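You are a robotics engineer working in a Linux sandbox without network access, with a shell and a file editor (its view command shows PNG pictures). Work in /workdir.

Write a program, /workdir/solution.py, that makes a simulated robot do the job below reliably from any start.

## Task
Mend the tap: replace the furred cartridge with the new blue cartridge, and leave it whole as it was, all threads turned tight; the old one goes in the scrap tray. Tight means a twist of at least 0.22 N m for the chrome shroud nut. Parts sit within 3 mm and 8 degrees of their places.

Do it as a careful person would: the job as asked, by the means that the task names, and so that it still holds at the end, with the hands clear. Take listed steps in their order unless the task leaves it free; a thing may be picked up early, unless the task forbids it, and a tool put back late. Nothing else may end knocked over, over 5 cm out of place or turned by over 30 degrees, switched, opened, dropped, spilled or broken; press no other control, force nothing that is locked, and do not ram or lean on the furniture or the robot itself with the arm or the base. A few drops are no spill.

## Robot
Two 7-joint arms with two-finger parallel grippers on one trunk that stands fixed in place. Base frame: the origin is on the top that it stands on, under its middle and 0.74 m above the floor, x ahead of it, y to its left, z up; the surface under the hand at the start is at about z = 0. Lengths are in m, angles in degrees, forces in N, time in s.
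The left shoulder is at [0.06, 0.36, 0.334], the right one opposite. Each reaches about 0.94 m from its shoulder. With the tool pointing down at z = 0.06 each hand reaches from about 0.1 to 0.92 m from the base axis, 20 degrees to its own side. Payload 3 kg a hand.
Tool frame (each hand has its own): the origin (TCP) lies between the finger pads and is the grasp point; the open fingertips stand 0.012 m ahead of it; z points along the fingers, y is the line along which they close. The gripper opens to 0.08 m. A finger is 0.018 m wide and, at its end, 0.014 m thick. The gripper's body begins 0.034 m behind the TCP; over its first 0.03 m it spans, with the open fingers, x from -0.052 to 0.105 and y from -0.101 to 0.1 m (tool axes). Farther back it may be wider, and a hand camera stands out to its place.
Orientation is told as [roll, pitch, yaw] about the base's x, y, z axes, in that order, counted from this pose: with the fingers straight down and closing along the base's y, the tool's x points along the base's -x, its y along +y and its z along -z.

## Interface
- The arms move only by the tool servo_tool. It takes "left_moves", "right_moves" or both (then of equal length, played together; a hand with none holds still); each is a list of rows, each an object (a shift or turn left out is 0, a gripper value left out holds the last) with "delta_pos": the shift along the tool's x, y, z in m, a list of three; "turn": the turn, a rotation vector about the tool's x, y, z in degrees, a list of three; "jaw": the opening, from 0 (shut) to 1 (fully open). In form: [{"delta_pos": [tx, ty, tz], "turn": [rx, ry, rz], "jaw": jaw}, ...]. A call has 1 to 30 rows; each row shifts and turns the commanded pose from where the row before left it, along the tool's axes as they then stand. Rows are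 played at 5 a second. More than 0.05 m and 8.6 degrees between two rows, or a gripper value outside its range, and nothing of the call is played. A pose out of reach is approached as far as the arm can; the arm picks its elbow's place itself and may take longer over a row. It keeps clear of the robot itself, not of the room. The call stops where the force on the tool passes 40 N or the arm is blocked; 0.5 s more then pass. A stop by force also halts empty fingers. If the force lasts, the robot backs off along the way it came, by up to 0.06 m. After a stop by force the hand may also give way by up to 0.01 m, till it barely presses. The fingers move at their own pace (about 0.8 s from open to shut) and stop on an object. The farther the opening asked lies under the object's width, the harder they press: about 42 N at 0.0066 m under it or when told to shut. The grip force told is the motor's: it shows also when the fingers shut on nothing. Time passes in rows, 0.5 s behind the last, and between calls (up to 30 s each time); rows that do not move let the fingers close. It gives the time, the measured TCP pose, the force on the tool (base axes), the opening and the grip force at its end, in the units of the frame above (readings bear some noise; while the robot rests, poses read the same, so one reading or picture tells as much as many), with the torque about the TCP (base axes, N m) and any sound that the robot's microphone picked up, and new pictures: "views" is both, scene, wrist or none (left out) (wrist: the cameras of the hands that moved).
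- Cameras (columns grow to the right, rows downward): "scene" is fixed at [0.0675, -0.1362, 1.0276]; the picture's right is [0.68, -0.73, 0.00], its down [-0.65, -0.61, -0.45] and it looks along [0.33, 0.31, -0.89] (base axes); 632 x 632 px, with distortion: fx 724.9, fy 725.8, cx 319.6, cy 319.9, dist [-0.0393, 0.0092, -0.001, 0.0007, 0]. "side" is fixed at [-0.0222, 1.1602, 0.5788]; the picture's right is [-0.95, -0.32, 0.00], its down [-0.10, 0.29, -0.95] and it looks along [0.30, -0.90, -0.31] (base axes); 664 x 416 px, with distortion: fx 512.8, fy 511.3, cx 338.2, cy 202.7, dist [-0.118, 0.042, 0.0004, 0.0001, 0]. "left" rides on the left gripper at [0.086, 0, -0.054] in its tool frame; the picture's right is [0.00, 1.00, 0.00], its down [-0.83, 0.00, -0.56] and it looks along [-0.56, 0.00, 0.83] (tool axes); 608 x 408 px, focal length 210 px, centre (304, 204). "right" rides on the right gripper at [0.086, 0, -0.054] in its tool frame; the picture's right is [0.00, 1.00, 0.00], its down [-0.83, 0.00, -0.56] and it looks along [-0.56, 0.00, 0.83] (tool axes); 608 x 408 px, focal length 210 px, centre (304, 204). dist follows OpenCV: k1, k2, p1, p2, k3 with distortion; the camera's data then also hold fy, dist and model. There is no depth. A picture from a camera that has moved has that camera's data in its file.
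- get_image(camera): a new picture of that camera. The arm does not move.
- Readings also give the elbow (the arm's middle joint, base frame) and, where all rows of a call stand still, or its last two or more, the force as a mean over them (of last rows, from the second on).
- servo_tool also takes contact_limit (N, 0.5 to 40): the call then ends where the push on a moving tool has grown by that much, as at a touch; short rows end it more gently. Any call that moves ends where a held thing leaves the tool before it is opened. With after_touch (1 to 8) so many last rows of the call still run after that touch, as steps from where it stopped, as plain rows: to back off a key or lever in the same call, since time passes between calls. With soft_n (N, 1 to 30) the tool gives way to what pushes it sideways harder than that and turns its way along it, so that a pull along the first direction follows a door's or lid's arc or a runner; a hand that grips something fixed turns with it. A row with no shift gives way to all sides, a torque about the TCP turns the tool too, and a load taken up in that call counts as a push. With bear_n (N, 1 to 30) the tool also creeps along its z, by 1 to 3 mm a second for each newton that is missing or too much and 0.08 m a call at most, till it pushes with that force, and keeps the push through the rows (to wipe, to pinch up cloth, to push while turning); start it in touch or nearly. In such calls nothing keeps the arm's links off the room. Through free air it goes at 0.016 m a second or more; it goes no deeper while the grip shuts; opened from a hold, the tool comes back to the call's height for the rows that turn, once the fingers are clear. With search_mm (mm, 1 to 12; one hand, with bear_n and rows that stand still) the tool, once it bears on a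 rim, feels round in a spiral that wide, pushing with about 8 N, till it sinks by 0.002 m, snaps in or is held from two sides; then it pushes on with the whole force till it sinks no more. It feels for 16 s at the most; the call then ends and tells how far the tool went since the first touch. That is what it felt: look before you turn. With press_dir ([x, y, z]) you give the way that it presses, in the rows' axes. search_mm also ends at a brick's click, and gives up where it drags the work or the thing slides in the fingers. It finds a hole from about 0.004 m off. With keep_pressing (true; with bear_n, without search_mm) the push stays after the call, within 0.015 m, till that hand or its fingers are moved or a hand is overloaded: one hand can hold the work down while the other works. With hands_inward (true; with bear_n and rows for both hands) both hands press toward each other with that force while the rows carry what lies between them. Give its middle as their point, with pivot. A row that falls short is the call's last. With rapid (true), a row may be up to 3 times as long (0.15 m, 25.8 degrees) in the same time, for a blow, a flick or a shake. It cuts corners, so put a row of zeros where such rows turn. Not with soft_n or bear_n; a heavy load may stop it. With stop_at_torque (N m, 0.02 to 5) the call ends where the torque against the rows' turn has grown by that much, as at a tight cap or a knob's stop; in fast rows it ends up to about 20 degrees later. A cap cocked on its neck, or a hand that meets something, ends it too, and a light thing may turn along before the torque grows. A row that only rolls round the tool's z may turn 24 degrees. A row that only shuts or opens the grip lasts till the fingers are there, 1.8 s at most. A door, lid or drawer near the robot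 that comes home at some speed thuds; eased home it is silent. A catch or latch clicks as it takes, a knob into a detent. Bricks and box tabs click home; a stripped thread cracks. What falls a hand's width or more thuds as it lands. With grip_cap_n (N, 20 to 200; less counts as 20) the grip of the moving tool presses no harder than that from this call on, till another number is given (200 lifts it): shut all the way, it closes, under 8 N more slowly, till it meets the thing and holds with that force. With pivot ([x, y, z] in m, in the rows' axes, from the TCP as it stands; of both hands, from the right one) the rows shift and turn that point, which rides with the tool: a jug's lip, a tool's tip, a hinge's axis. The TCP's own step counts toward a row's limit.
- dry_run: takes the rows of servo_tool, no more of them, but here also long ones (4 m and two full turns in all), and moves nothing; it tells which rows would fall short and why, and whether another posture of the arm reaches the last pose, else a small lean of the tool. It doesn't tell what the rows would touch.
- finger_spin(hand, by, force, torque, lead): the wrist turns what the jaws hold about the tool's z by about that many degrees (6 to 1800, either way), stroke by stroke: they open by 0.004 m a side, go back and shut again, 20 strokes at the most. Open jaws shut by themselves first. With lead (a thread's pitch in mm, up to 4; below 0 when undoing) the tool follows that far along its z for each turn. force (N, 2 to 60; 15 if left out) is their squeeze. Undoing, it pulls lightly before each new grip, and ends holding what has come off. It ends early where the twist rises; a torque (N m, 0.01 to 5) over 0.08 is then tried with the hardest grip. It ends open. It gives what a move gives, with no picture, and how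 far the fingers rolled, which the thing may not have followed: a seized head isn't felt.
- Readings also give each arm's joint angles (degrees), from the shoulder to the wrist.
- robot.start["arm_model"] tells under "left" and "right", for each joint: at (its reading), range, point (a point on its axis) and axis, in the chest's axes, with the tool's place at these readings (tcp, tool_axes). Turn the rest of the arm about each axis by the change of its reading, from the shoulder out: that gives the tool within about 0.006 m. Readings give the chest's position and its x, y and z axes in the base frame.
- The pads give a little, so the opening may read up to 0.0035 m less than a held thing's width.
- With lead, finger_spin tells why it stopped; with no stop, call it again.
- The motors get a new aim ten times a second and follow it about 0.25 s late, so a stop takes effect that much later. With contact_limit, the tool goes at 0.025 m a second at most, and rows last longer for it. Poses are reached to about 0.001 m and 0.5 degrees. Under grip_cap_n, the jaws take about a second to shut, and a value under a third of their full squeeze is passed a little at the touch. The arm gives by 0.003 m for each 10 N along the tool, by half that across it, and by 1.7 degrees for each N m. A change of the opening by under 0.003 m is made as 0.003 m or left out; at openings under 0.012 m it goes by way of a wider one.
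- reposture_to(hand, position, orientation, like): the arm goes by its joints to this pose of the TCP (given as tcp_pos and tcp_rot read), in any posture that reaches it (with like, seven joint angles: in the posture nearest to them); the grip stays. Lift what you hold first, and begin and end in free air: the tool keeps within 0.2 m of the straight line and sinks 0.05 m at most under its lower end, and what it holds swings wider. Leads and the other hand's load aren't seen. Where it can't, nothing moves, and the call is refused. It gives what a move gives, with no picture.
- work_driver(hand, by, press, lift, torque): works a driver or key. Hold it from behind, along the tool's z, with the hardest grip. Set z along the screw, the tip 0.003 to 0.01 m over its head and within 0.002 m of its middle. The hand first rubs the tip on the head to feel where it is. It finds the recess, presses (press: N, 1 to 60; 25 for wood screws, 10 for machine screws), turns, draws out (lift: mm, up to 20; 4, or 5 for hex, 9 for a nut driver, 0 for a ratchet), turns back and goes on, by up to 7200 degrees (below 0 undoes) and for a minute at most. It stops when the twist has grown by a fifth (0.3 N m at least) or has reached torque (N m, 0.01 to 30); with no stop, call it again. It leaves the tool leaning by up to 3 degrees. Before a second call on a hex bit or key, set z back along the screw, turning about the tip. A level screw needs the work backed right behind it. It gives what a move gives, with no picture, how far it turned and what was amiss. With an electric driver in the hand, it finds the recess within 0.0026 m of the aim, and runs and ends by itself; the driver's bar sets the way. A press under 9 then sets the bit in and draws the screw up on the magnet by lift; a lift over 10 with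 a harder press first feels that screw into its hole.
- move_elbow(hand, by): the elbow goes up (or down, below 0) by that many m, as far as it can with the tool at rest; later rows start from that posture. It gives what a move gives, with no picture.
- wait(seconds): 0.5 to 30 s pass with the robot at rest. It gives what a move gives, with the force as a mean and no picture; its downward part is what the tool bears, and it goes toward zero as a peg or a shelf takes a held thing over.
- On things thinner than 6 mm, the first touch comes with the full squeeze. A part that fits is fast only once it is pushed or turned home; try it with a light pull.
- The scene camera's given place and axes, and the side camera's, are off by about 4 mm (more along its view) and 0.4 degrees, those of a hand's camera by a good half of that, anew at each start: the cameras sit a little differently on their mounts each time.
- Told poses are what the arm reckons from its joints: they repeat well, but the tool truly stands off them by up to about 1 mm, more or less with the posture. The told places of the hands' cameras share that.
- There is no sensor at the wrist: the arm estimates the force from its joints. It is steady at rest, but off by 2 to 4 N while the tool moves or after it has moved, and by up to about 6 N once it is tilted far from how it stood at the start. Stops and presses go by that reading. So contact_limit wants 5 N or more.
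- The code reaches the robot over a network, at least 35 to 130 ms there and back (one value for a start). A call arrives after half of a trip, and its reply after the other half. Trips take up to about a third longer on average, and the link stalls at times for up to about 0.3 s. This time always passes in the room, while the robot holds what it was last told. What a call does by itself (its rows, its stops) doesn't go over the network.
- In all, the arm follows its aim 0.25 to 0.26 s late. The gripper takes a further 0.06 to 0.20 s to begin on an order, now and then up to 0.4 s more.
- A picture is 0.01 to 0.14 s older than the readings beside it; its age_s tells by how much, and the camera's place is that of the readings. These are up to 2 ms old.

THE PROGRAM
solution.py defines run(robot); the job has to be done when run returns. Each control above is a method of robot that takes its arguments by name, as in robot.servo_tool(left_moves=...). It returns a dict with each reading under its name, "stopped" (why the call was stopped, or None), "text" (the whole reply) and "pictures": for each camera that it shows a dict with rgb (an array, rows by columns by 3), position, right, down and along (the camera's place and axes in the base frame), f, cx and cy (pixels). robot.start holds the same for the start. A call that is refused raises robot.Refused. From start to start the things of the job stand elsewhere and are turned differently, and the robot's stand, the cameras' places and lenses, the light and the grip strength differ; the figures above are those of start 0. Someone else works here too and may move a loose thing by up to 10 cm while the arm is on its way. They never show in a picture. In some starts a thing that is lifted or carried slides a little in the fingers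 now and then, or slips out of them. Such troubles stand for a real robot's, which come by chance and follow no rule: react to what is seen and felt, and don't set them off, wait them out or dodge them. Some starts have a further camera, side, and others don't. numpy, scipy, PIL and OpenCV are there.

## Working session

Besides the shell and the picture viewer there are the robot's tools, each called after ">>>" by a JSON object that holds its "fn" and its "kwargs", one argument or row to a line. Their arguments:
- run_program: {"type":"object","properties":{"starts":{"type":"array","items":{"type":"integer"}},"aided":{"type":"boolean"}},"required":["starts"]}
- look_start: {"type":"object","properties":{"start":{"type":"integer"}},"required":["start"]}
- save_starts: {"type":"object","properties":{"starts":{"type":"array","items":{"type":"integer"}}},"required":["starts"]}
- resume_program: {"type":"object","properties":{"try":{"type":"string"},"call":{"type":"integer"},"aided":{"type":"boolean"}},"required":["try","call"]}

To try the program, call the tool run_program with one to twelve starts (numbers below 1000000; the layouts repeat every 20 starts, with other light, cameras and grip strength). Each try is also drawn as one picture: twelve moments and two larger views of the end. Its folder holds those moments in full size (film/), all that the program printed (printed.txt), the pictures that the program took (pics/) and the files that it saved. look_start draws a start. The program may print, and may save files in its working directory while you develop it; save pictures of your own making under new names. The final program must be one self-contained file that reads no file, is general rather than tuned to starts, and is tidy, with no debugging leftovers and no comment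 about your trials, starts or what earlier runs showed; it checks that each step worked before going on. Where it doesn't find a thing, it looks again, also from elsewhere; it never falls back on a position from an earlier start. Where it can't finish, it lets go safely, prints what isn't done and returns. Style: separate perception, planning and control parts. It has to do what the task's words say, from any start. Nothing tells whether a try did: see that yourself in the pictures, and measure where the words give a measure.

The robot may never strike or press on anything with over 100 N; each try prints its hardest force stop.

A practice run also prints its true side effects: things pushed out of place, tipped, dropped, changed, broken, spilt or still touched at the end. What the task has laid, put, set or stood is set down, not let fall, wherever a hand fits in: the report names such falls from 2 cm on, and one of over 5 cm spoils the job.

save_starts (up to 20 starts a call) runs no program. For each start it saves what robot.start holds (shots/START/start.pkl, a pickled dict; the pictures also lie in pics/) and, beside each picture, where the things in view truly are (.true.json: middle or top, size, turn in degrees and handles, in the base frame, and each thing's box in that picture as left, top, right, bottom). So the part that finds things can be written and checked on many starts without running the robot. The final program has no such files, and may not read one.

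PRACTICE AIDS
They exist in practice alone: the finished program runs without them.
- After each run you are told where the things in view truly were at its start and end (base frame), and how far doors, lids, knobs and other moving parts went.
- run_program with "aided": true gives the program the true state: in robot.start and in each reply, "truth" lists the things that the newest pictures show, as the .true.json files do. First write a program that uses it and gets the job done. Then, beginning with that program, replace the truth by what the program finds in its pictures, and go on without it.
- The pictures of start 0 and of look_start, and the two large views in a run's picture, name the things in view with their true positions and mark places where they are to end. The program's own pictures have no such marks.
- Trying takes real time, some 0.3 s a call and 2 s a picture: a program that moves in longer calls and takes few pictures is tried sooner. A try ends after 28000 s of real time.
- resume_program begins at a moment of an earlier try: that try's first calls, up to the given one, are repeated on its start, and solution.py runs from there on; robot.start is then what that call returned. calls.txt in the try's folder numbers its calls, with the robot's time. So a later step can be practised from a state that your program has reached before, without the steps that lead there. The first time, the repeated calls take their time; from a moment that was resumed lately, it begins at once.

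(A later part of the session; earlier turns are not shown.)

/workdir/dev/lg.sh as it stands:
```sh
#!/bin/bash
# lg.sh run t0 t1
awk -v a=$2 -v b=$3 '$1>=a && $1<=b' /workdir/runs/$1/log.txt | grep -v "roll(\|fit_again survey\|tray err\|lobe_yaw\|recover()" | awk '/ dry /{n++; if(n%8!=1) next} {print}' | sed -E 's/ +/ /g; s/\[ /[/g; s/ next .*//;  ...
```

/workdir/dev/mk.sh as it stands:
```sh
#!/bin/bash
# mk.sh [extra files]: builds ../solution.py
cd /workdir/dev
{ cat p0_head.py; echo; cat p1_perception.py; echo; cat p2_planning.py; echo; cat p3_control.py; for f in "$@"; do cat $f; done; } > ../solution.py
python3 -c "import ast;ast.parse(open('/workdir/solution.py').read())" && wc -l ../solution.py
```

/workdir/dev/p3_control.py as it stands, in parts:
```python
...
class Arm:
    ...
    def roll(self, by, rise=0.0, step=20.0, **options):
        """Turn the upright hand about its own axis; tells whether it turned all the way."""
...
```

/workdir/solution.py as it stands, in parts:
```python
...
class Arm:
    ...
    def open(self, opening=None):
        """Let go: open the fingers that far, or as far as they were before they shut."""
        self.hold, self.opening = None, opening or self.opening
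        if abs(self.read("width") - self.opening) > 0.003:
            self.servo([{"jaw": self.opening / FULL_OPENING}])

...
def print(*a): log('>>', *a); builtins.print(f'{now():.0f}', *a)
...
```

```bash
cd /workdir/dev; ./lg.sh 056_start135 300 640 170; echo; ./lg.sh 056_start131 200 520 170 | grep -v fit_again
```

```text
 309.6 shut_on(OLD) -> . <[384.9 69.8 117.3] y98 t-0> w 26.4 F [0.1 -0.2 0.4]
 309.6 note [384.2 70. 156.5] ['stopped in row 14 (right hand): the held thing left the tool; the commanded pose is now the measured one']
 312.7 >> Trying again: the OLD slipped out of the fingers.
 315.9 scrap()
 344.7 fit_on_tap examine_tap OLD at [383.6 70.5 108. ] lean 0 score 0.48 err [-0.4 0.5 0. ] tilt 0 
 344.7 take_from_tap(OLD,.,.)
 354.1 shut_on(OLD) -> . <[383.7 70.1 115.9] y98 t0> w 26.2 F [-0.3 -0.3 1.2]
 357.9 set_down(<[352.5 233.2 54.5] y109 t0>)
 364.5 feel_down(0.0545,0.0140) -> True <[352.6 233.4 53.9] y109 t-0> w 26.2 F [-0.9 1.3 -0.5]
 367.3 fit_again set_down OLD at [352.2 233.5 46. ] lean 0 score 0.54 err [-0.8 0.5 0. ] tilt 0 
 367.3 fit_again set_down OLD at [352.2 233.5 46. ] lean 0 score 0.54 err [-0.8 0.5 0. ] tilt 0 
 367.3 fit_again set_down OLD at [352.2 233.5 46. ] lean 0 score 0.54 err [-0.8 0.5 0. ] tilt 0 
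 370.1 put_on(NEW)
 380.7 fit_on_tap sight_tap bore 0.49 err [-0.8 -0.2] 
 389.7 fit_loose examine OLD at [186.8 68.2 30. ] lean 0 score 0.28 err [-166.2 -164.8 -16. ] tilt 0
 389.7 fit_loose examine NEW at [186.5 67.9 30. ] lean 0 score 0.55 err [-0.5 -0.1 0. ] tilt 0
 389.7 take_loose(NEW,.,.,<[186.5 67.9 37.5] y119 t0>)
 394.5 fit_again take_loose NEW at [186.4 68. 30. ] lean 0 score 0.53 err [-0.6 0. 0. ] tilt 0 
 394.5 fit_again take_loose NEW at [186.4 68. 30. ] lean 0 score 0.53 err [-0.6 0. 0. ] tilt 0 
 394.5 fit_again take_loose NEW at [186.5 67.9 30. ] lean 0 score 0.54 err [-0.5 -0.1 0. ] tilt 0 
 399.7 shut_on(NEW) -> . <[186.7 68.3 37.2] y118 t0> w 26.4 F [-1.5 0.5 0.1]
 401.4 seat(97.9640)
 401.4 note [296. 69.5 167.3] ['heard: thud', 'stopped in row 9 (right hand): the held thing left the tool; the commanded pose is now the measured one']
 403.8 >> Trying again: the NEW slipped out of the fingers.
 407.6 put_on(NEW)
 422.4 fit_loose locate NEW at [248.5 68.3 42. ] lean 0 score 0.44 err [-0.5 0.3 -0. ] tilt 0
 434.2 fit_loose examine OLD at [248.2 68.7 42. ] lean 0 score 0.25 err [-104.8 -164.3 -4. ] tilt 0
 434.2 fit_loose examine NEW at [248.3 68.7 42. ] lean 0 score 0.57 err [-0.7 0.7 -0. ] tilt 0
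 446.1 fit_on_tap sight_tap bore 0.45 err [0. -0.2] 
 454.6 fit_loose examine OLD at [248.2 68.4 42. ] lean 0 score 0.25 err [-104.8 -164.6 -4. ] tilt 0
 454.6 fit_loose examine NEW at [248.4 68.6 42. ] lean 0 score 0.56 err [-0.6 0.6 -0. ] tilt 0
 454.6 take_loose(NEW,.,.,<[248.4 68.6 49.5] y171 t0>)
 459.5 fit_again take_loose NEW at [248.6 68.2 42. ] lean 0 score 0.50 err [-0.4 0.2 -0. ] tilt 0 
 459.5 fit_again take_loose NEW at [248.6 68.2 42. ] lean 0 score 0.50 err [-0.4 0.2 -0. ] tilt 0 
 459.5 fit_again take_loose NEW at [248.4 68.4 42. ] lean 0 score 0.53 err [-0.6 0.4 -0. ] tilt 0 
 464.4 shut_on(NEW) -> . <[248.1 68.8 50.3] y171 t-0> w 26.4 F [0.2 -1.1 0.7]
 466.3 seat(98.0180)
 476.2 feel_down(0.1163,0.0040) -> True <[384.5 70.1 119.7] y98 t-0> w 26.0 F [-0.1 0.2 -0.3]
 476.2 note [383.9 69.7 120. ] ['the right tool went since the first touch: [-0.0007, -0.0007, 0.0002]', 'stopped in row 10 (right hand): it sank and bears again, or is h
 481.5 fit_slide seat 0.0036 true 0.003696317346445141 
 491.7 feel_down(0.1260,0.0050) -> True <[385.3 70.3 126.3] y98 t0> w 19.9 F [-0.6 -0.1 -0.5]
 491.7 touch_top() -> 0.0003 <[385.3 70.3 126.3] y98 t0> w 19.9 F [-0.6 -0.1 -0.5]
 491.7 put_on(NUT)
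 501.9 fit_on_tap sight_tap NEW at [384.5 69.6 108. ] lean 0 score 0.55 err [-0.5 -0.4 0. ] tilt 0 
 511.0 fit_loose examine NUT at [259.4 138.4 26.5] lean 0 score 0.45 err [-0.6 -0.6 -0.5] tilt 0
 511.0 take_loose(NUT,.,.,<[259.4 138.4 35. ] y106 t0>)
 517.4 fit_again take_loose NUT at [258.7 139.2 26.5] lean 0 score 0.52 err [-1.3 0.2 -0.5] tilt 0 
 517.4 fit_again take_loose NUT at [258.7 139.2 26.5] lean 0 score 0.52 err [-1.3 0.2 -0.5] tilt 0 
 517.4 fit_again take_loose NUT at [259.1 138.6 26.5] lean 0 score 0.46 err [-0.9 -0.4 -0.5] tilt 0 
 522.6 >> Trying again: the fingers didn't get the NUT.
 528.3 put_on(NUT)
 539.4 fit_on_tap sight_tap NEW at [384.6 70. 108. ] lean 0 score 0.51 err [-0.4 -0. 0. ] tilt 0 
 548.2 fit_loose examine NUT at [286.9 165.6 36.5] lean 90 score 0.19 err [24.9 -27.4 9.5] tilt 0
 552.6 reposture right [10.2 -9.5 57.2 117.1 8.6 68.2 -104.6] -> [66.9 -5. 3.3 117.3 0.3 67.7 -98.2] None
 569.3 fit_loose locate NUT at [262. 193.2 26.5] lean 0 score 0.49 err [-0. 0.2 -0.5] tilt 0
 582.8 fit_loose examine NUT at [261. 193. 26.5] lean 0 score 0.47 err [-1. -0. -0.5] tilt 0
 582.8 take_loose(NUT,.,.,<[261. 193. 34.] y163 t0>)
 587.0 fit_again take_loose NUT at [261.2 193. 26.5] lean 0 score 0.48 err [-0.8 0. -0.5] tilt 0 
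 587.0 fit_again take_loose NUT at [261.2 193. 26.5] lean 0 score 0.48 err [-0.8 0. -0.5] tilt 0 
 587.0 fit_again take_loose NUT at [261.1 192.9 26.5] lean 0 score 0.47 err [-0.9 -0.1 -0.5] tilt 0 
 592.3 shut_on(NUT) -> . <[261. 193.2 33.9] y163 t-0> w 48.5 F [-0.7 -1.2 -0.6]
 593.9 seat(97.9352)
 604.2 feel_down(0.1165,0.0040) -> True <[384.3 70.8 116.8] y98 t-0> w 48.3 F [-0.4 1.5 -1.4]
 615.3 feel_down(0.1310,0.0050) -> True <[384.8 70.1 135.5] y98 t-0> w 20.5 F [1.1 0.9 -0.1]
 615.3 touch_top() -> 0.0045 <[384.8 70.1 135.5] y98 t-0> w 20.5 F [1.1 0.9 -0.1]
 615.3 tighten()
 626.4 fit_on_tap sight_tap NUT at [384.7 70.1 109. ] lean 0 score 0.42 err [0.7 0.1 0. ] tilt 0 
 639.5 shut_on(NUT) -> . <[384.7 69.9 115.1] y188 t0> w 48.3 F [1.2 -0.8 -0.3]

 209.8 shut_on(head) -> . <[384.9 -29.7 139.8] y91 t-0> w 42.0 F [-1. -0.9 -0.6]
 209.8 note [384.9 -29.8 175.8] ['heard: pop']
 213.0 set_down(<[269. 40. 28.5] y91 t0>)
 213.0 note [300.3 21.3 183.4] ['heard: thud', 'stopped in row 6 (right hand): the held thing left the tool; the commanded pose is now the measured one']
 215.1 >> Trying again: the head slipped out of the fingers.
 217.7 take_off(head)
 247.0 fit_loose locate head at [349.3 84.4 32.5] lean 90 score 0.57 err [0.3 1.4 -0.5] tilt 85
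 258.6 fit_loose examine head at [349.5 84.6 32.5] lean 90 score 0.58 err [0.5 1.6 -0.5] tilt 85
 258.6 fit_loose examine NUT at [347.3 87.4 36.5] lean 90 score 0.32 err [-37.7 117.4 -67.5] tilt 0
 258.6 fit_loose examine OLD at [349. 98.8 29.9] lean 90 score 0.27 err [-36. 128.8 -78.1] tilt 0
 258.6 fit_askew examine head at [349.2 83.5 33.6] lean 85 score 0.70 err [0.2 0.5 0.6] tilt 85 
 262.8 reposture right [-4.1 -13.9 58.7 119. 12.5 68.6 -137.8] -> [60.8 -7.1 -1.9 119.5 -0.5 67.2 -127.8] None
 274.4 fit_loose examine head at [349.6 84.7 32.5] lean 90 score 0.57 err [0.6 1.7 -0.5] tilt 85
 274.4 fit_loose examine NUT at [347.4 87.2 36.5] lean 90 score 0.35 err [-37.6 117.2 -67.5] tilt 0
 274.4 fit_askew examine head at [349.4 83.5 34.4] lean 85 score 0.72 err [0.4 0.5 1.4] tilt 85 
 274.4 rearrange(head,.,.)
 274.4 take_loose(head,.,.,<[349.6 84.3 39.4] y96 t23>)
 286.1 shut_on(head) -> . <[349.3 84. 38.4] y96 t23> w 45.6 F [-1.4 -1.7 -0.9]
 287.7 set_down(<[169.9 58.7 26.7] y96 t23>)
 294.6 feel_down(0.0267,0.0140) -> True <[169.5 59.5 26.3] y96 t23> w 45.6 F [0.1 -3.4 0.3]
 305.3 fit_loose examine head at [170.1 60.8 20.5] lean 90 score 0.59 err [1.1 1.8 -0.5] tilt 85
 305.3 fit_loose examine NUT at [167.1 63.2 24.5] lean 90 score 0.27 err [-217.9 93.2 -79.5] tilt 0
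 305.3 fit_askew examine head at [170.1 59.8 21.2] lean 85 score 0.71 err [1.1 0.8 0.2] tilt 85 
 305.3 rearrange(head,.,.)
 305.3 take_loose(head,.,.,<[169.1 55.9 21.6] y76 t-23>)
 320.1 shut_on(head) -> . <[169.4 56.5 21. ] y77 t-23> w 41.0 F [1. 0.3 -1.6]
 321.7 set_down(<[186.7 56.7 25.9] y46 t35>)
 330.2 feel_down(0.0259,0.0140) -> True <[186.9 57.1 24. ] y46 t35> w 41.0 F [-0.3 -1.8 -0.2]
 335.8 reposture right [127.8 -0.9 -60.4 110.3 11.4 102.9 20.7] -> [112.8 -0.6 -45.5 110.3 11.6 103. 20.4] None
 347.2 fit_loose examine head at [184.2 55.1 14.5] lean 0 score 0.71 err [0.2 0.1 -0.5] tilt 0
 347.2 fit_loose examine NUT at [185.1 54.9 14.5] lean 180 score 0.38 err [-199.9 84.9 -89.5] tilt 0
 347.2 take_off(NUT)
 373.3 fit_on_tap sight_tap NUT at [385.8 -30. 106. ] lean 0 score 0.48 err [0.8 -0. 2. ] tilt 0 
 373.3 take_from_tap(NUT,.,.)
 387.5 shut_on(NUT) -> . <[385.7 -30.8 112.7] y-14 t-0> w 48.0 F [-2.8 -3.7 0.5]
 387.5 unscrew()
 397.5 shut_on(NUT) -> . <[384.7 -30.4 114.6] y-14 t-0> w 48.0 F [-0.6 -1.1 -0.7]
 407.2 shut_on(NUT) -> . <[384.9 -30.6 115.3] y-13 t0> w 48.0 F [-1.3 -3.1 -0.8]
 417.3 shut_on(NUT) -> . <[385.2 -30.6 116.4] y-12 t-0> w 48.0 F [0.8 -1.8 0.1]
 427.3 shut_on(NUT) -> . <[385. -30.7 116.2] y-12 t0> w 48.2 F [-0.9 -0.8 -0.8]
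 437.4 shut_on(NUT) -> . <[384.6 -30.4 116.8] y-11 t0> w 48.2 F [0.1 -0.7 0.1]
 447.4 shut_on(NUT) -> . <[384.8 -30.7 118.3] y-11 t0> w 48.2 F [0.2 -0.6 -1.1]
 455.6 set_down(<[269. 40. 34.] y109 t0>)
 464.2 feel_down(0.0340,0.0140) -> True <[268.5 40.1 36.3] y109 t-0> w 48.0 F [-0.6 -1.3 -1.9]
 466.6 scrap()
 496.4 fit_on_tap sight_tap OLD at [385.6 -30. 108. ] lean 0 score 0.49 err [0.6 0. 0. ] tilt 0 
 496.4 take_from_tap(OLD,.,.)
 506.9 shut_on(OLD) -> . <[385.4 -30.3 116.8] y90 t0> w 26.4 F [-1.6 -0.1 -0.8]
 510.7 set_down(<[350. 151. 54.5] y105 t0>)
 517.6 feel_down(0.0545,0.0140) -> True <[350.2 151.4 55. ] y106 t-0> w 26.4 F [-1.4 -2.2 -1.4]
```

```bash
cd /workdir/dev; awk '{print $4}' ../runs/056_start128/calls.txt | sort | uniq -c;  awk '{print $4}' ../runs/056_start148/calls.txt | sort | uniq -c; awk '$1>440' ../runs/056_start128/log.txt | sed -E 's/ +/ /g' | grep -v "roll(-2)\|fit_again\|lobe_yaw" | cut -c1-170 | head -70; grep -c "roll(-2)" ../runs/056_*/log.txt
```

```text
     57 dry_run
     56 get_image
      3 reposture_to
    383 servo_tool
     57 dry_run
     56 get_image
      3 reposture_to
    225 servo_tool
 504.8 wring(-0.2100) -> False <[384.3 169. 114.7] y-42 t-0> w 48.3 F [ 1.3 -1.4 -0.1] Tz 0.06
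 508.9 roll(240.2002) -> True <[383.8 169.9 115.5] y198 t0> w 67.3 F [-1.6 -0.1 -0.4] Tz 0.03
 511.5 shut_on(shroud nut) -> . <[384. 169.6 115.5] y198 t-0> w 48.3 F [-0.7 4.3 -0.7] Tz 0.09
 518.1 roll(-180,-0.0015,6.0000) -> True <[383.1 169.3 114.9] y18 t-0> w 48.3 F [-5.1 -3.9 6.3] Tz 0.16
 522.0 roll(180.0998) -> True <[384.3 169.5 112.6] y198 t-0> w 67.3 F [-0.5 0.6 -0.2] Tz -0.01
 524.6 shut_on(shroud nut) -> . <[383.6 169.6 114.4] y197 t-0> w 48.3 F [ 0.4 0.8 -1.7] Tz -0.38
 524.6 note [383.6 169.7 114.2] ['stopped in row 6 (right hand): the torque grew by the amount asked; the commanded pose is now the measured one']
 528.0 roll(-180,-0.0015,6.0000) -> False <[383.6 169.7 114.2] y164 t-0> w 48.3 F [-1.1 1.1 0.3] Tz 0.11
 571.8 wring(-0.4000) -> True <[383.7 169.7 113.7] y48 t-0> w 48.3 F [-1.5 -0.3 -0.7] Tz 0.16
 574.9 roll(150.2002) -> True <[383.2 169.8 114.2] y199 t0> w 67.3 F [-1.5 1. 0.5] Tz -0.17
 577.5 shut_on(shroud nut) -> . <[384.1 169.7 115.1] y198 t-0> w 48.2 F [-2.5 0.9 0.2] Tz -0.18
 588.5 roll(-180,-0.0015,6.0000) -> True <[383.7 169.6 114.4] y18 t-0> w 48.2 F [-3.1 -0.9 4.3] Tz 0.02
 592.2 roll(179.7003) -> True <[383.5 169.3 111.5] y198 t-0> w 67.1 F [ 0.1 2. -0.9] Tz -0.02
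 594.8 shut_on(shroud nut) -> . <[384.5 169.9 115.6] y198 t-0> w 48.2 F [-1.8 0.1 -0.3] Tz -0.07
 594.8 note [383.8 169.6 115. ] ['stopped in row 28 (right hand): the torque grew by the amount asked; the commanded pose is now the measured one']
 601.0 roll(-180,-0.0015,6.0000) -> False <[383.8 169.6 115. ] y38 t-0> w 48.2 F [-2.6 0. 2.1] Tz -0.28
 605.5 wring(-0.0800) -> True <[383.7 169.7 115. ] y28 t-0> w 48.2 F [ 0.1 -0.9 0. ] Tz 0.85
 609.2 roll(181.7003) -> True <[383.6 169.7 114.9] y208 t0> w 67.1 F [-0.8 1. -0.1] Tz 0.0
 611.8 shut_on(shroud nut) -> . <[383.8 169.7 114.8] y208 t-0> w 48.2 F [-3. 1.6 0.2] Tz -0.1
 611.8 note [383.8 169.8 114.8] ['stopped in row 2 (right hand): the torque grew by the amount asked; the commanded pose is now the measured one']
 612.7 roll(-180,-0.0015,6.0000) -> False <[383.8 169.8 114.8] y206 t-0> w 48.2 F [-1.5 0.4 -0.7] Tz -1.05
 615.7 wring(0.0200) -> True <[383.8 169.8 114.7] y202 t-0> w 48.2 F [-1. 2.2 -0.9] Tz 1.14
 627.6 feel_down(0.1310,0.0050) -> True <[385.9 170.2 131.2] y103 t-0> w 20.0 F [0.1 1.2 0.6] Tz 0.2
 627.6 touch_top() -> 0.0002 <[385.9 170.2 131.2] y103 t-0> w 20.0 F [0.1 1.2 0.6] Tz 0.2
 627.6 put_on(head)
 638.2 fit_on_tap sight_tap shroud nut at [384.3 169.8 106. ] lean 0 score 0.42 err [ 0.3 -0.2 2. ] tilt 0 
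 646.6 fit_loose examine head at [233. 48.9 14.5] lean 0 score 0.57 err [ 0. -0.1 -0.5] tilt 0 next [(180, 0.25), (90, 0.22)] 
 646.6 take_loose(head,.,.,<[233. 48.9 16.5] y102 t0>)
 657.8 shut_on(head) -> . <[232.7 49. 16.5] y102 t0> w 41.2 F [-0.1 1.2 -0.7] Tz 0.03
 659.5 seat(100.9815)
 667.2 feel_down(0.1395,0.0040) -> True <[384.1 170.3 139.6] y101 t-0> w 41.2 F [-1.4 0.6 0.4] Tz 0.05
 676.3 feel_down(0.1632,0.0050) -> True <[383.6 169.2 163.7] y104 t-0> w 20.2 F [-1.5 1.1 1.6] Tz -0.02
 676.3 touch_top() -> 0.0005 <[383.6 169.2 163.7] y104 t-0> w 20.2 F [-1.5 1.1 1.6] Tz -0.02
 676.3 press_head()
 681.4 feel_down(0.1632,0.0050) -> True <[384.9 169.7 163.7] y104 t-0> w 20.2 F [-2.1 1.2 0.9] Tz -0.06
 681.4 touch_top() -> 0.0005 <[384.9 169.7 163.7] y104 t-0> w 20.2 F [-2.1 1.2 0.9] Tz -0.06
 690.1 note [385.2 170.3 162.4] ['heard: snap']
 692.2 look_over()
 702.9 fit_on_tap sight_tap head at [384. 170.7 136.5] lean 0 score 0.62 err [-0. -0.3 -0.5] tilt 0 
 715.0 find_rectangle survey tray err [-0.5 -0.5] 0 
 724.0 fit_loose examine furred cartridge at [396. 345.3 46. ] lean 0 score 0.53 err [0. 0.3 0. ] tilt 0 next [(90, 0.13), (90, 0.13)] 
 727.3 >> The tap is mended.
 727.3 pictures 56 cpu 27
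../runs/056_start128/log.txt:172
../runs/056_start130/log.txt:5
../runs/056_start131/log.txt:7
../runs/056_start134/log.txt:34
../runs/056_start135/log.txt:5
../runs/056_start136/log.txt:6
../runs/056_start139/log.txt:6
../runs/056_start148/log.txt:7
```

```bash
cd /workdir/dev; awk '$1>425 && $1<620' ../runs/056_start128/log.txt | sed -E 's/ +/ /g' | grep "roll(\|shut_on\|wring" | sed -E 's/^ ?([0-9.]+) (roll\([-0-9]+|shut_on|wring\([-0-9.]+).* y([-0-9]+) .*Tz (.*)/\2:\3:\4/' | sed 's/roll(-2://' | tr '\n' ' '; echo; for f in ../runs/05[3-6]*/log.txt; do echo -n "$(echo $f | cut -d/ -f3) "; grep "wring(" $f | sed -E 's/.*wring\(([-0-9.]+)\) -> (\w+) .* y([-0-9]+) .*Tz (.*)/\1,\2,y\3,\4/' | sed 's/00,/,/' | tr '\n' ' '; echo; done
```

```text
roll(-180:166:0.0 164:0.01 162:-0.09 160:-0.05 158:-0.01 156:-0.12 154:-0.07 152:-0.09 150:-0.18 148:-0.31 146:-0.2 144:-0.08 142:-0.15 140:-0.18 138:-0.07 136:-0.22 134:-0.07 132:-0.1 130:-0.16 128:-0.15 126:0.04 124:-0.11 122:-0.06 120:-0.09 118:-0.13 116:-0.08 114:-0.11 112:-0.09 110:-0.04 108:-0.02 106:-0.14 104:-0.11 102:-0.05 100:-0.16 98:-0.01 96:-0.08 94:0.0 92:0.1 90:0.1 88:-0.04 86:0.04 84:0.01 82:-0.03 80:0.0 78:-0.12 76:-0.09 74:-0.16 72:-0.01 70:-0.02 68:-0.01 66:0.04 64:0.02 62:-0.07 60:-0.04 58:0.0 56:0.04 54:-0.12 52:-0.26 50:-0.12 48:-0.17 46:-0.14 44:-0.08 42:0.01 40:-0.01 38:-0.02 36:0.04 34:-0.08 32:-0.02 30:0.16 28:0.11 26:0.17 24:0.15 22:0.01 20:0.08 18:-0.08 16:-0.01 14:0.0 12:-0.08 10:-0.15 8:-0.05 6:-0.1 4:-0.06 2:-0.09 0:-0.08 -2:-0.12 -4:-0.04 -6:-0.17 -8:-0.14 -10:-0.19 -12:-0.13 -14:-0.09 -16:-0.21 -18:-0.16 -20:-0.14 -22:-0.09 -24:-0.04 -26:-0.06 -28:-0.08 -30:0.03 -32:0.06 -34:0.0 -36:-0.06 -38:0.03 -40:0.03 -42:0.06 wring(-0.2100:-42:0.06 roll(240:198:0.03 shut_on:198:0.09 roll(-180:18:0.16 roll(180:198:-0.01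 shut_on:197:-0.38 roll(-180:164:0.11 162:0.09 160:0.14 158:0.09 156:-0.02 154:0.03 152:0.14 150:0.06 148:-0.12 146:-0.15 144:-0.25 142:-0.28 140:-0.15 138:-0.17 136:-0.21 134:-0.18 132:-0.14 130:-0.15 128:-0.23 126:-0.3 124:-0.2 122:-0.17 120:-0.18 118:-0.1 116:-0.07 114:-0.03 112:-0.01 110:0.05 108:-0.04 106:-0.05 104:-0.03 102:-0.19 100:-0.25 98:-0.22 96:-0.21 94:-0.21 92:-0.18 90:-0.15 88:-0.15 86:-0.03 84:-0.05 82:-0.01 80:-0.03 78:-0.08 76:-0.08 74:-0.06 72:0.02 70:-0.12 68:-0.09 66:0.06 64:0.04 62:0.07 60:0.1 58:0.07 56:0.0 54:-0.14 52:0.1 50:0.16 48:0.16 wring(-0.4000:48:0.16 roll(150:199:-0.17 shut_on:198:-0.18 roll(-180:18:0.02 roll(179:198:-0.02 shut_on:198:-0.07 roll(-180:38:-0.28 37:0.29 35:0.43 33:0.12 32:0.12 30:0.73 28:0.85 wring(-0.0800:28:0.85 roll(181:208:0.0 shut_on:208:-0.1 roll(-180:206:-1.05 206:0.44 205:0.48 203:0.72 202:1.14 wring(0.0200:202:1.14 
053_start76 0.05,True,y174,0.92 -0.09,True,y199,1.08 
053_start77 -0.09,True,y165,0.81 -0.11,True,y191,0.87 
053_start78 -0.03,True,y168,0.55 -0.08,True,y165,0.74 
053_start79 -0.13,True,y187,0.76 -0.04,True,y184,0.79 
053_start80 -0.13,True,y170,0.54 0.04,True,y162,0.67 
053_start81 -0.27,True,y-9,0.47 -0.11,True,y165,0.7 
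053_start82 -0.10,False,y-55,-0.07 -0.10,True,y48,0.64 -0.01,True,y165,0.86 
053_start83 -0.28,True,y166,0.64 -0.21,True,y164,0.75 
053_start84 -0.17,True,y166,0.76 -0.12,True,y164,0.86 
053_start85 0.02,True,y166,0.6 0.09,True,y164,0.96 
053_start86 0.10,True,y167,0.77 -0.07,True,y164,0.76 
053_start87 0.13,True,y164,0.9 0.00,True,y190,1.13 
054_start88 0.04,True,y180,0.68 0.03,True,y175,1.01 
054_start89 
054_start90 0.16,True,y184,1.0 0.17,True,y181,0.97 
054_start91 -0.18,False,y-56,-0.21 -0.08,True,y48,0.58 -0.09,True,y163,1.09 
054_start92 
054_start93 0.06,True,y162,0.97 -0.09,True,y188,1.2 
054_start94 -0.25,False,y-45,0.04 0.22,True,y55,0.83 -0.02,True,y201,1.0 
054_start95 0.03,False,y-48,0.01 0.14,True,y51,1.0 -0.10,True,y197,1.13 
056_start128 -0.21,False,y-42,0.06 -0.40,True,y48,0.16 -0.08,True,y28,0.85 0.02,True,y202,1.14 
056_start130 -0.06,True,y184,0.76 0.03,True,y180,0.94 
056_start131 -0.09,True,y165,0.64 -0.12,True,y190,1.09 
056_start134 -0.16,False,y-44,0.09 -0.11,True,y58,0.78 0.09,True,y173,0.89 
056_start135 0.14,True,y176,0.71 0.15,True,y171,1.01 
056_start136 -0.07,True,y176,0.62 -0.15,True,y172,0.87 
056_start139 0.00,True,y182,0.62 -0.01,True,y178,0.97 
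056_start148 0.20,True,y176,1.13 0.16,True,y204,1.34 
```

```bash
cd /workdir/dev; cp p0_head.py p1_perception.py p2_planning.py p3_control.py keep/; ./mk.sh; grep -n "truth\|open(\"\|pickle\|open('" ../solution.py
```

```text
1621 ../solution.py
```

>>> {"fn": "run_program", "kwargs": {
  "starts": [200,201,202,203,204,205,206,207,208,209,210,211]
}}

```text
start 200: the program ran to its end; ended at 623 s after 337 calls; force stops 0; side effects: none; picture: runs/057_start200/film.png
truly, at the start (base frame, m): blue cartridge middle [0.259, 0.135, 0.042], turned -175.0 degrees; chrome shroud nut middle [0.385, -0.03, 0.104], turned -90.0 degrees; white tap head middle [0.385, -0.03, 0.137], turned -90.0 degrees; scrap top [0.403, 0.132, 0.016], turned 150.0 degrees; pillar tap leaflet middle [0.613, 0.029, 0.133], turned -92.0 degrees; scrap tray middle [0.403, 0.132, 0.023], turned 150.0 degrees; pillar tap body middle [0.357, -0.03, 0.057], turned -90.0 degrees; yellow t-shirt middle [0.437, -0.295, 0.022], its own corners (two of the hem, then the upper outer ends) [[0.386, -0.318, 0.003], [0.441, -0.289, 0.002], [0.469, -0.357, 0.001], [0.393, -0.18, 0.002]], the middle of its top edge [0.482, -0.26, 0.002], 22% lying open; radiator bleed knob middle [0.788, 0.31, -0.08], turned to -0.0 degrees (shut 0.0, open 180.0)
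truly, at the end (base frame, m): blue cartridge middle [0.385, -0.03, 0.108], turned 169.0 degrees; chrome shroud nut middle [0.385, -0.03, 0.104], turned 1.0 degrees; white tap head middle [0.385, -0.03, 0.137], turned -91.0 degrees; furred cartridge middle [0.403, 0.132, 0.046], turned -80.0 degrees; scrap top [0.403, 0.132, 0.016], turned 150.0 degrees; scrap tray middle [0.403, 0.132, 0.023], turned 150.0 degrees; tap parts board middle [0.355, 0.065, 0.006], turned -90.0 degrees; pillar tap leaflet middle [0.613, 0.029, 0.133], turned -92.0 degrees; pillar tap body middle [0.358, -0.03, 0.057], turned -90.0 degrees
truly, parts that move: radiator bleed knob turns from 0 (shut) to 180 (open) degrees: -0 at the start, -0 to -0 on the way, -0 at the end
The tap is mended.

start 201: the program ran to its end; ended at 609 s after 335 calls; force stops 0; side effects: none; picture: runs/057_start201/film.png
truly, at the start (base frame, m): blue cartridge middle [0.305, 0.202, 0.042], turned -149.0 degrees; chrome shroud nut middle [0.385, -0.03, 0.104], turned -90.0 degrees; white tap head middle [0.385, -0.03, 0.137], turned -90.0 degrees; scrap top [0.415, 0.175, 0.016], turned -90.0 degrees; pillar tap leaflet middle [0.614, 0.073, 0.133], turned -91.0 degrees; yellow t-shirt middle [0.437, -0.295, 0.022], its own corners (two of the hem, then the upper outer ends) [[0.386, -0.318, 0.003], [0.441, -0.289, 0.002], [0.469, -0.357, 0.001], [0.393, -0.18, 0.002]], the middle of its top edge [0.482, -0.26, 0.002], 22% lying open; scrap tray middle [0.415, 0.175, 0.023], turned -90.0 degrees; pillar tap body middle [0.357, -0.03, 0.057], turned -90.0 degrees
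truly, at the end (base frame, m): blue cartridge middle [0.386, -0.03, 0.108], turned -170.0 degrees; chrome shroud nut middle [0.386, -0.03, 0.104], turned -2.0 degrees; white tap head middle [0.386, -0.03, 0.137], turned -90.0 degrees; furred cartridge middle [0.416, 0.175, 0.046], turned -79.0 degrees; scrap top [0.415, 0.175, 0.016], turned -90.0 degrees; scrap tray middle [0.415, 0.175, 0.023], turned -90.0 degrees; pillar tap leaflet middle [0.614, 0.073, 0.133], turned -91.0 degrees; tap parts board middle [0.355, 0.065, 0.006], turned -90.0 degrees; pillar tap body middle [0.358, -0.03, 0.057], turned -90.0 degrees
The tap is mended.

start 202: the program ran to its end; ended at 629 s after 340 calls; force stops 0; side effects: none; picture: runs/057_start202/film.png
truly, at the start (base frame, m): blue cartridge middle [0.236, 0.041, 0.042], turned 125.0 degrees; chrome shroud nut middle [0.385, -0.03, 0.104], turned -90.0 degrees; white tap head middle [0.385, -0.03, 0.137], turned -90.0 degrees; scrap top [0.358, 0.155, 0.016], turned 70.0 degrees; pillar tap leaflet middle [0.614, 0.086, 0.133], turned -91.0 degrees; yellow t-shirt middle [0.437, -0.295, 0.022], its own corners (two of the hem, then the upper outer ends) [[0.386, -0.318, 0.003], [0.441, -0.289, 0.002], [0.469, -0.357, 0.001], [0.393, -0.18, 0.002]], the middle of its top edge [0.482, -0.26, 0.002], 22% lying open; scrap tray middle [0.358, 0.155, 0.023], turned 70.0 degrees; pillar tap body middle [0.357, -0.03, 0.057], turned -90.0 degrees; tap parts board middle [0.355, 0.065, 0.006], turned -90.0 degrees
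truly, at the end (base frame, m): blue cartridge middle [0.386, -0.029, 0.108], turned 104.0 degrees; chrome shroud nut middle [0.386, -0.029, 0.104], turned -1.0 degrees; white tap head middle [0.386, -0.029, 0.137], turned -88.0 degrees; furred cartridge middle [0.357, 0.155, 0.046], turned -75.0 degrees; scrap top [0.358, 0.155, 0.016], turned 70.0 degrees; scrap tray middle [0.358, 0.155, 0.023], turned 70.0 degrees; tap parts board middle [0.355, 0.065, 0.006], turned -90.0 degrees; pillar tap body middle [0.358, -0.029, 0.057], turned -90.0 degrees; pillar tap leaflet middle [0.614, 0.086, 0.133], turned -91.0 degrees
The tap is mended.

start 203: the program ran to its end; ended at 698 s after 379 calls; force stops 0; side effects: none; picture: runs/057_start203/film.png
truly, at the start (base frame, m): blue cartridge middle [0.234, 0.164, 0.042], turned 159.0 degrees; chrome shroud nut middle [0.385, -0.03, 0.104], turned -90.0 degrees; white tap head middle [0.385, -0.03, 0.137], turned -90.0 degrees; scrap top [0.415, 0.175, 0.016], turned -90.0 degrees; pillar tap leaflet middle [0.608, 0.023, 0.133], turned -88.0 degrees; scrap tray middle [0.415, 0.175, 0.023], turned -90.0 degrees; yellow t-shirt middle [0.437, -0.295, 0.022], its own corners (two of the hem, then the upper outer ends) [[0.386, -0.318, 0.003], [0.441, -0.289, 0.002], [0.469, -0.357, 0.001], [0.393, -0.18, 0.002]], the middle of its top edge [0.482, -0.26, 0.002], 22% lying open
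truly, at the end (base frame, m): blue cartridge middle [0.386, -0.03, 0.108], turned 133.0 degrees; chrome shroud nut middle [0.386, -0.03, 0.104], turned -2.0 degrees; white tap head middle [0.386, -0.03, 0.137], turned -91.0 degrees; furred cartridge middle [0.416, 0.176, 0.046], turned -79.0 degrees; scrap top [0.415, 0.175, 0.016], turned -90.0 degrees; scrap tray middle [0.415, 0.175, 0.023], turned -90.0 degrees; tap parts board middle [0.355, 0.065, 0.006], turned -90.0 degrees; pillar tap body middle [0.358, -0.03, 0.057], turned -90.0 degrees; pillar tap leaflet middle [0.608, 0.023, 0.133], turned -88.0 degrees
Trying again: the head isn't where it was.
The tap is mended.

start 204: the program ran to its end; ended at 645 s after 339 calls; force stops 0; side effects: none; picture: runs/057_start204/film.png
truly, at the start (base frame, m): blue cartridge middle [0.255, 0.096, 0.042], turned 136.0 degrees; chrome shroud nut middle [0.385, -0.03, 0.104], turned -90.0 degrees; white tap head middle [0.385, -0.03, 0.137], turned -90.0 degrees; scrap top [0.343, 0.193, 0.016], turned -168.0 degrees; pillar tap leaflet middle [0.613, 0.124, 0.133], turned -90.0 degrees; yellow t-shirt middle [0.437, -0.295, 0.022], its own corners (two of the hem, then the upper outer ends) [[0.386, -0.318, 0.003], [0.441, -0.289, 0.002], [0.469, -0.357, 0.001], [0.393, -0.18, 0.002]], the middle of its top edge [0.482, -0.26, 0.002], 22% lying open; scrap tray middle [0.343, 0.193, 0.023], turned -168.0 degrees; pillar tap body middle [0.357, -0.03, 0.057], turned -90.0 degrees; tap parts board middle [0.355, 0.065, 0.006], turned -90.0 degrees; east sash window middle [1.015, -0.05, 0.552], slid to 0.0 (shut 0.0, open 0.45)
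truly, at the end (base frame, m): blue cartridge middle [0.387, -0.029, 0.108], turned 115.0 degrees; chrome shroud nut middle [0.386, -0.03, 0.104], turned -4.0 degrees; white tap head middle [0.386, -0.03, 0.137], turned -90.0 degrees; furred cartridge middle [0.345, 0.194, 0.046], turned -73.0 degrees; scrap top [0.343, 0.193, 0.016], turned -168.0 degrees; scrap tray middle [0.343, 0.193, 0.023], turned -168.0 degrees; tap parts board middle [0.356, 0.065, 0.006], turned -90.0 degrees; pillar tap leaflet middle [0.613, 0.124, 0.133], turned -90.0 degrees; pillar tap body middle [0.358, -0.03, 0.057], turned -90.0 degrees
truly, parts that move: east sash window slides from 0 (shut) to 450 (open) mm: 0 at the start, 0 to 0 on the way, 0 at the end
The tap is mended.

start 205: the program ran to its end; ended at 622 s after 339 calls; force stops 0; side effects: none; picture: runs/057_start205/film.png
truly, at the start (base frame, m): blue cartridge middle [0.231, 0.11, 0.042], turned -49.0 degrees; chrome shroud nut middle [0.385, -0.03, 0.104], turned -90.0 degrees; white tap head middle [0.385, -0.03, 0.137], turned -90.0 degrees; scrap top [0.415, 0.175, 0.016], turned -90.0 degrees; pillar tap leaflet middle [0.609, 0.112, 0.133], turned -91.0 degrees; scrap tray middle [0.415, 0.175, 0.023], turned -90.0 degrees; tap parts board middle [0.355, 0.065, 0.006], turned -90.0 degrees; yellow t-shirt middle [0.437, -0.295, 0.022], its own corners (two of the hem, then the upper outer ends) [[0.386, -0.318, 0.003], [0.441, -0.289, 0.002], [0.469, -0.357, 0.001], [0.393, -0.18, 0.002]], the middle of its top edge [0.482, -0.26, 0.002], 22% lying open; pillar tap body middle [0.357, -0.03, 0.057], turned -90.0 degrees; east sash window middle [1.015, -0.05, 0.552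], slid to 0.0 (shut 0.0, open 0.45)
truly, at the end (base frame, m): blue cartridge middle [0.385, -0.029, 0.108], turned -75.0 degrees; chrome shroud nut middle [0.386, -0.029, 0.104], turned 29.0 degrees; white tap head middle [0.386, -0.029, 0.137], turned -90.0 degrees; furred cartridge middle [0.417, 0.176, 0.046], turned -79.0 degrees; scrap top [0.415, 0.175, 0.016], turned -90.0 degrees; scrap tray middle [0.415, 0.175, 0.023], turned -90.0 degrees; tap parts board middle [0.355, 0.065, 0.006], turned -90.0 degrees; pillar tap leaflet middle [0.609, 0.112, 0.133], turned -91.0 degrees; pillar tap body middle [0.358, -0.029, 0.057], turned -90.0 degrees
truly, parts that move: east sash window slides from 0 (shut) to 450 (open) mm: 0 at the start, 0 to 0 on the way, 0 at the end
The tap is mended.

start 206: the program ran to its end; ended at 702 s after 371 calls; force stops 0; side effects: none; picture: runs/057_start206/film.png
truly, at the start (base frame, m): blue cartridge middle [0.291, 0.144, 0.042], turned -144.0 degrees; chrome shroud nut middle [0.385, -0.03, 0.104], turned -90.0 degrees; white tap head middle [0.385, -0.03, 0.137], turned -90.0 degrees; scrap top [0.4, 0.131, 0.016], turned -98.0 degrees; pillar tap leaflet middle [0.608, 0.105, 0.133], turned -92.0 degrees; yellow t-shirt middle [0.437, -0.295, 0.022], its own corners (two of the hem, then the upper outer ends) [[0.386, -0.318, 0.003], [0.441, -0.289, 0.002], [0.469, -0.357, 0.001], [0.393, -0.18, 0.002]], the middle of its top edge [0.482, -0.26, 0.002], 22% lying open; scrap tray middle [0.4, 0.131, 0.023], turned -98.0 degrees
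truly, at the end (base frame, m): blue cartridge middle [0.386, -0.029, 0.108], turned -166.0 degrees; chrome shroud nut middle [0.386, -0.03, 0.104], turned 27.0 degrees; white tap head middle [0.386, -0.03, 0.137], turned -90.0 degrees; furred cartridge middle [0.401, 0.13, 0.046], turned -80.0 degrees; scrap top [0.4, 0.131, 0.016], turned -98.0 degrees; scrap tray middle [0.4, 0.131, 0.023], turned -98.0 degrees; tap parts board middle [0.355, 0.065, 0.006], turned -90.0 degrees; pillar tap body middle [0.358, -0.03, 0.057], turned -90.0 degrees; pillar tap leaflet middle [0.608, 0.105, 0.133], turned -92.0 degrees
Trying again: the fingers didn't get the shroud nut.
The tap is mended.

start 207: the program ran to its end; ended at 740 s after 412 calls; force stops 0; side effects: none; picture: runs/057_start207/film.png
truly, at the start (base frame, m): blue cartridge middle [0.227, 0.162, 0.042], turned 89.0 degrees; chrome shroud nut middle [0.385, -0.03, 0.104], turned -90.0 degrees; white tap head middle [0.385, -0.03, 0.137], turned -90.0 degrees; scrap top [0.415, 0.175, 0.016], turned -90.0 degrees; pillar tap leaflet middle [0.6, 0.11, 0.133], turned -89.0 degrees; yellow t-shirt middle [0.437, -0.295, 0.022], its own corners (two of the hem, then the upper outer ends) [[0.386, -0.318, 0.003], [0.441, -0.289, 0.002], [0.469, -0.357, 0.001], [0.393, -0.18, 0.002]], the middle of its top edge [0.482, -0.26, 0.002], 22% lying open; scrap tray middle [0.415, 0.175, 0.023], turned -90.0 degrees; pillar tap body middle [0.357, -0.03, 0.057], turned -90.0 degrees
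truly, at the end (base frame, m): blue cartridge middle [0.386, -0.029, 0.108], turned 62.0 degrees; chrome shroud nut middle [0.385, -0.03, 0.104], turned 146.0 degrees; white tap head middle [0.385, -0.03, 0.137], turned -90.0 degrees; furred cartridge middle [0.416, 0.175, 0.046], turned -87.0 degrees; scrap top [0.415, 0.175, 0.016], turned -90.0 degrees; scrap tray middle [0.415, 0.175, 0.023], turned -90.0 degrees; tap parts board middle [0.355, 0.065, 0.006], turned -90.0 degrees; pillar tap leaflet middle [0.6, 0.11, 0.133], turned -89.0 degrees; pillar tap body middle [0.358, -0.03, 0.057], turned -90.0 degrees
truly, parts that move: radiator bleed knob turns from 0 (shut) to 180 (open) degrees: -0 at the start, -0 to -0 on the way, -0 at the end
Trying again: the shroud nut slipped out of the fingers.
The tap is mended.

start 208: the program ran to its end; ended at 651 s after 356 calls; force stops 0; side effects: none; picture: runs/057_start208/film.png
truly, at the start (base frame, m): blue cartridge middle [0.267, 0.383, 0.042], turned -9.0 degrees; chrome shroud nut middle [0.385, 0.17, 0.104], turned -90.0 degrees; white tap head middle [0.385, 0.17, 0.137], turned -90.0 degrees; scrap top [0.415, 0.375, 0.016], turned -90.0 degrees; scrap tray middle [0.415, 0.375, 0.023], turned -90.0 degrees; pillar tap leaflet middle [0.607, 0.277, 0.133], turned -87.0 degrees; pillar tap body middle [0.357, 0.17, 0.057], turned -90.0 degrees; yellow t-shirt middle [0.437, -0.095, 0.022], its own corners (two of the hem, then the upper outer ends) [[0.387, -0.118, 0.003], [0.441, -0.089, 0.002], [0.469, -0.157, 0.001], [0.393, 0.02, 0.002]], the middle of its top edge [0.482, -0.06, 0.002], 22% lying open; tap parts board middle [0.355, 0.265, 0.006], turned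 -90.0 degrees
truly, at the end (base frame, m): blue cartridge middle [0.385, 0.171, 0.108], turned -25.0 degrees; chrome shroud nut middle [0.385, 0.171, 0.104], turned 10.0 degrees; white tap head middle [0.385, 0.171, 0.137], turned -90.0 degrees; furred cartridge middle [0.395, 0.346, 0.046], turned -85.0 degrees; scrap top [0.415, 0.375, 0.016], turned -90.0 degrees; scrap tray middle [0.415, 0.375, 0.023], turned -90.0 degrees; tap parts board middle [0.355, 0.265, 0.006], turned -90.0 degrees; pillar tap body middle [0.357, 0.171, 0.057], turned -90.0 degrees; pillar tap leaflet middle [0.607, 0.277, 0.133], turned -87.0 degrees; shortbread packet middle [0.41, 0.46, -0.145], turned -90.0 degrees; mini purple jam jar middle [0.325, 0.465, -0.161], turned -90.0 degrees; green tea carton middle [0.49, 0.465, -0.151], turned -90.0 degrees; gold coffee capsule middle [0.24, 0.46, -0.168], turned -90.0 degrees
Trying again: the shroud nut slipped out of the fingers.
The tap is mended.

start 209: the program ran to its end; ended at 613 s after 337 calls; force stops 0; side effects: none; picture: runs/057_start209/film.png
truly, at the start (base frame, m): blue cartridge middle [0.233, 0.045, 0.042], turned 122.0 degrees; chrome shroud nut middle [0.385, -0.03, 0.104], turned -90.0 degrees; white tap head middle [0.385, -0.03, 0.137], turned -90.0 degrees; scrap top [0.391, 0.134, 0.016], turned -142.0 degrees; pillar tap leaflet middle [0.614, 0.095, 0.133], turned -88.0 degrees; scrap tray middle [0.391, 0.134, 0.023], turned -142.0 degrees; yellow t-shirt middle [0.437, -0.295, 0.022], its own corners (two of the hem, then the upper outer ends) [[0.386, -0.318, 0.003], [0.441, -0.289, 0.002], [0.469, -0.357, 0.001], [0.393, -0.18, 0.002]], the middle of its top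 edge [0.482, -0.26, 0.002], 22% lying open; tap parts board middle [0.355, 0.065, 0.006], turned -90.0 degrees
truly, at the end (base frame, m): blue cartridge middle [0.386, -0.03, 0.108], turned 103.0 degrees; chrome shroud nut middle [0.385, -0.03, 0.104], turned -15.0 degrees; white tap head middle [0.386, -0.03, 0.137], turned -90.0 degrees; furred cartridge middle [0.391, 0.134, 0.046], turned -79.0 degrees; scrap top [0.391, 0.134, 0.016], turned -142.0 degrees; scrap tray middle [0.391, 0.134, 0.023], turned -142.0 degrees; tap parts board middle [0.355, 0.065, 0.006], turned -90.0 degrees; pillar tap leaflet middle [0.614, 0.095, 0.133], turned -88.0 degrees; pillar tap body middle [0.358, -0.029, 0.057], turned -90.0 degrees
The tap is mended.

start 210: the program ran to its end; ended at 715 s after 393 calls; force stops 0; side effects: none; picture: runs/057_start210/film.png
truly, at the start (base frame, m): blue cartridge middle [0.222, 0.321, 0.042], turned -162.0 degrees; chrome shroud nut middle [0.335, 0.17, 0.104], turned -90.0 degrees; white tap head middle [0.335, 0.17, 0.137], turned -90.0 degrees; scrap top [0.365, 0.375, 0.016], turned -90.0 degrees; pillar tap leaflet middle [0.554, 0.272, 0.133], turned -91.0 degrees; scrap tray middle [0.365, 0.375, 0.023], turned -90.0 degrees; yellow t-shirt middle [0.387, -0.095, 0.022], its own corners (two of the hem, then the upper outer ends) [[0.337, -0.118, 0.003], [0.391, -0.089, 0.002], [0.419, -0.157, 0.001], [0.343, 0.02, 0.002]], the middle of its top edge [0.432, -0.06, 0.002], 22% lying open; pillar tap body middle [0.307, 0.17, 0.057], turned -90.0 degrees; tap parts board middle [0.305, 0.265, 0.006], turned -90.0 degrees
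truly, at the end (base frame, m): blue cartridge middle [0.336, 0.171, 0.108], turned -171.0 degrees; chrome shroud nut middle [0.335, 0.171, 0.104], turned 11.0 degrees; white tap head middle [0.335, 0.171, 0.137], turned -91.0 degrees; furred cartridge middle [0.345, 0.348, 0.046], turned -85.0 degrees; scrap top [0.365, 0.375, 0.016], turned -90.0 degrees; scrap tray middle [0.365, 0.375, 0.023], turned -90.0 degrees; tap parts board middle [0.305, 0.265, 0.006], turned -90.0 degrees; pillar tap body middle [0.307, 0.171, 0.057], turned -90.0 degrees; pillar tap leaflet middle [0.554, 0.272, 0.133], turned -91.0 degrees
Trying again: the shroud nut isn't where it was.
The tap is mended.

start 211: the program ran to its end; ended at 705 s after 392 calls; force stops 0; side effects: none; picture: runs/057_start211/film.png
truly, at the start (base frame, m): blue cartridge middle [0.173, 0.065, 0.014], turned -91.0 degrees; chrome shroud nut middle [0.385, -0.03, 0.104], turned -90.0 degrees; white tap head middle [0.385, -0.03, 0.137], turned -90.0 degrees; scrap top [0.351, 0.149, 0.016], turned -178.0 degrees; pillar tap leaflet middle [0.604, 0.076, 0.133], turned -90.0 degrees; yellow t-shirt middle [0.437, -0.295, 0.022], its own corners (two of the hem, then the upper outer ends) [[0.386, -0.318, 0.003], [0.441, -0.289, 0.002], [0.469, -0.357, 0.001], [0.393, -0.18, 0.002]], the middle of its top edge [0.482, -0.26, 0.002], 22% lying open; pillar tap body middle [0.357, -0.03, 0.057], turned -90.0 degrees
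truly, at the end (base frame, m): blue cartridge middle [0.385, -0.029, 0.108], turned 170.0 degrees; chrome shroud nut middle [0.385, -0.03, 0.104], turned -3.0 degrees; white tap head middle [0.385, -0.03, 0.137], turned -89.0 degrees; furred cartridge middle [0.352, 0.149, 0.046], turned -75.0 degrees; scrap top [0.351, 0.149, 0.016], turned -178.0 degrees; scrap tray middle [0.351, 0.149, 0.023], turned -178.0 degrees; tap parts board middle [0.355, 0.065, 0.006], turned -90.0 degrees; pillar tap body middle [0.358, -0.03, 0.057], turned -90.0 degrees; pillar tap leaflet middle [0.604, 0.076, 0.133], turned -90.0 degrees
The tap is mended.
```

```bash
cd /workdir; cmp solution.py runs/057_start211/solution.py && echo "solution.py is the one that ran"; ls runs/057_start207 runs/057_start207/film; ls runs/057_start207/pics | head -5; tail -5 runs/057_start207/calls.txt; cat runs/057_start207/printed.txt; python3 -c "
from PIL import Image
print(Image.open('runs/057_start207/film.png').size, Image.open(sorted(__import__('glob').glob('runs/057_start207/film/*.png'))[-1]).size)"
```

```text
solution.py is the one that ran
runs/057_start207:
calls.txt
film
film.png
pics
printed.txt
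solution.py

runs/057_start207/film:
00_0s.png
01_26s.png
02_65s.png
03_92s.png
04_124s.png
05_179s.png
06_228s.png
07_321s.png
08_403s.png
09_504s.png
10_693s.png
11_740s.png
000_left.json
000_left.png
000_right.json
000_right.png
000_scene.json
408 732.3 s get_image
409 732.4 s dry_run
410 737.4 s servo_tool
411 737.4 s get_image
412 740.5 s servo_tool
Trying again: the shroud nut slipped out of the fingers.
The tap is mended.
(1280, 1000) (640, 400)
```

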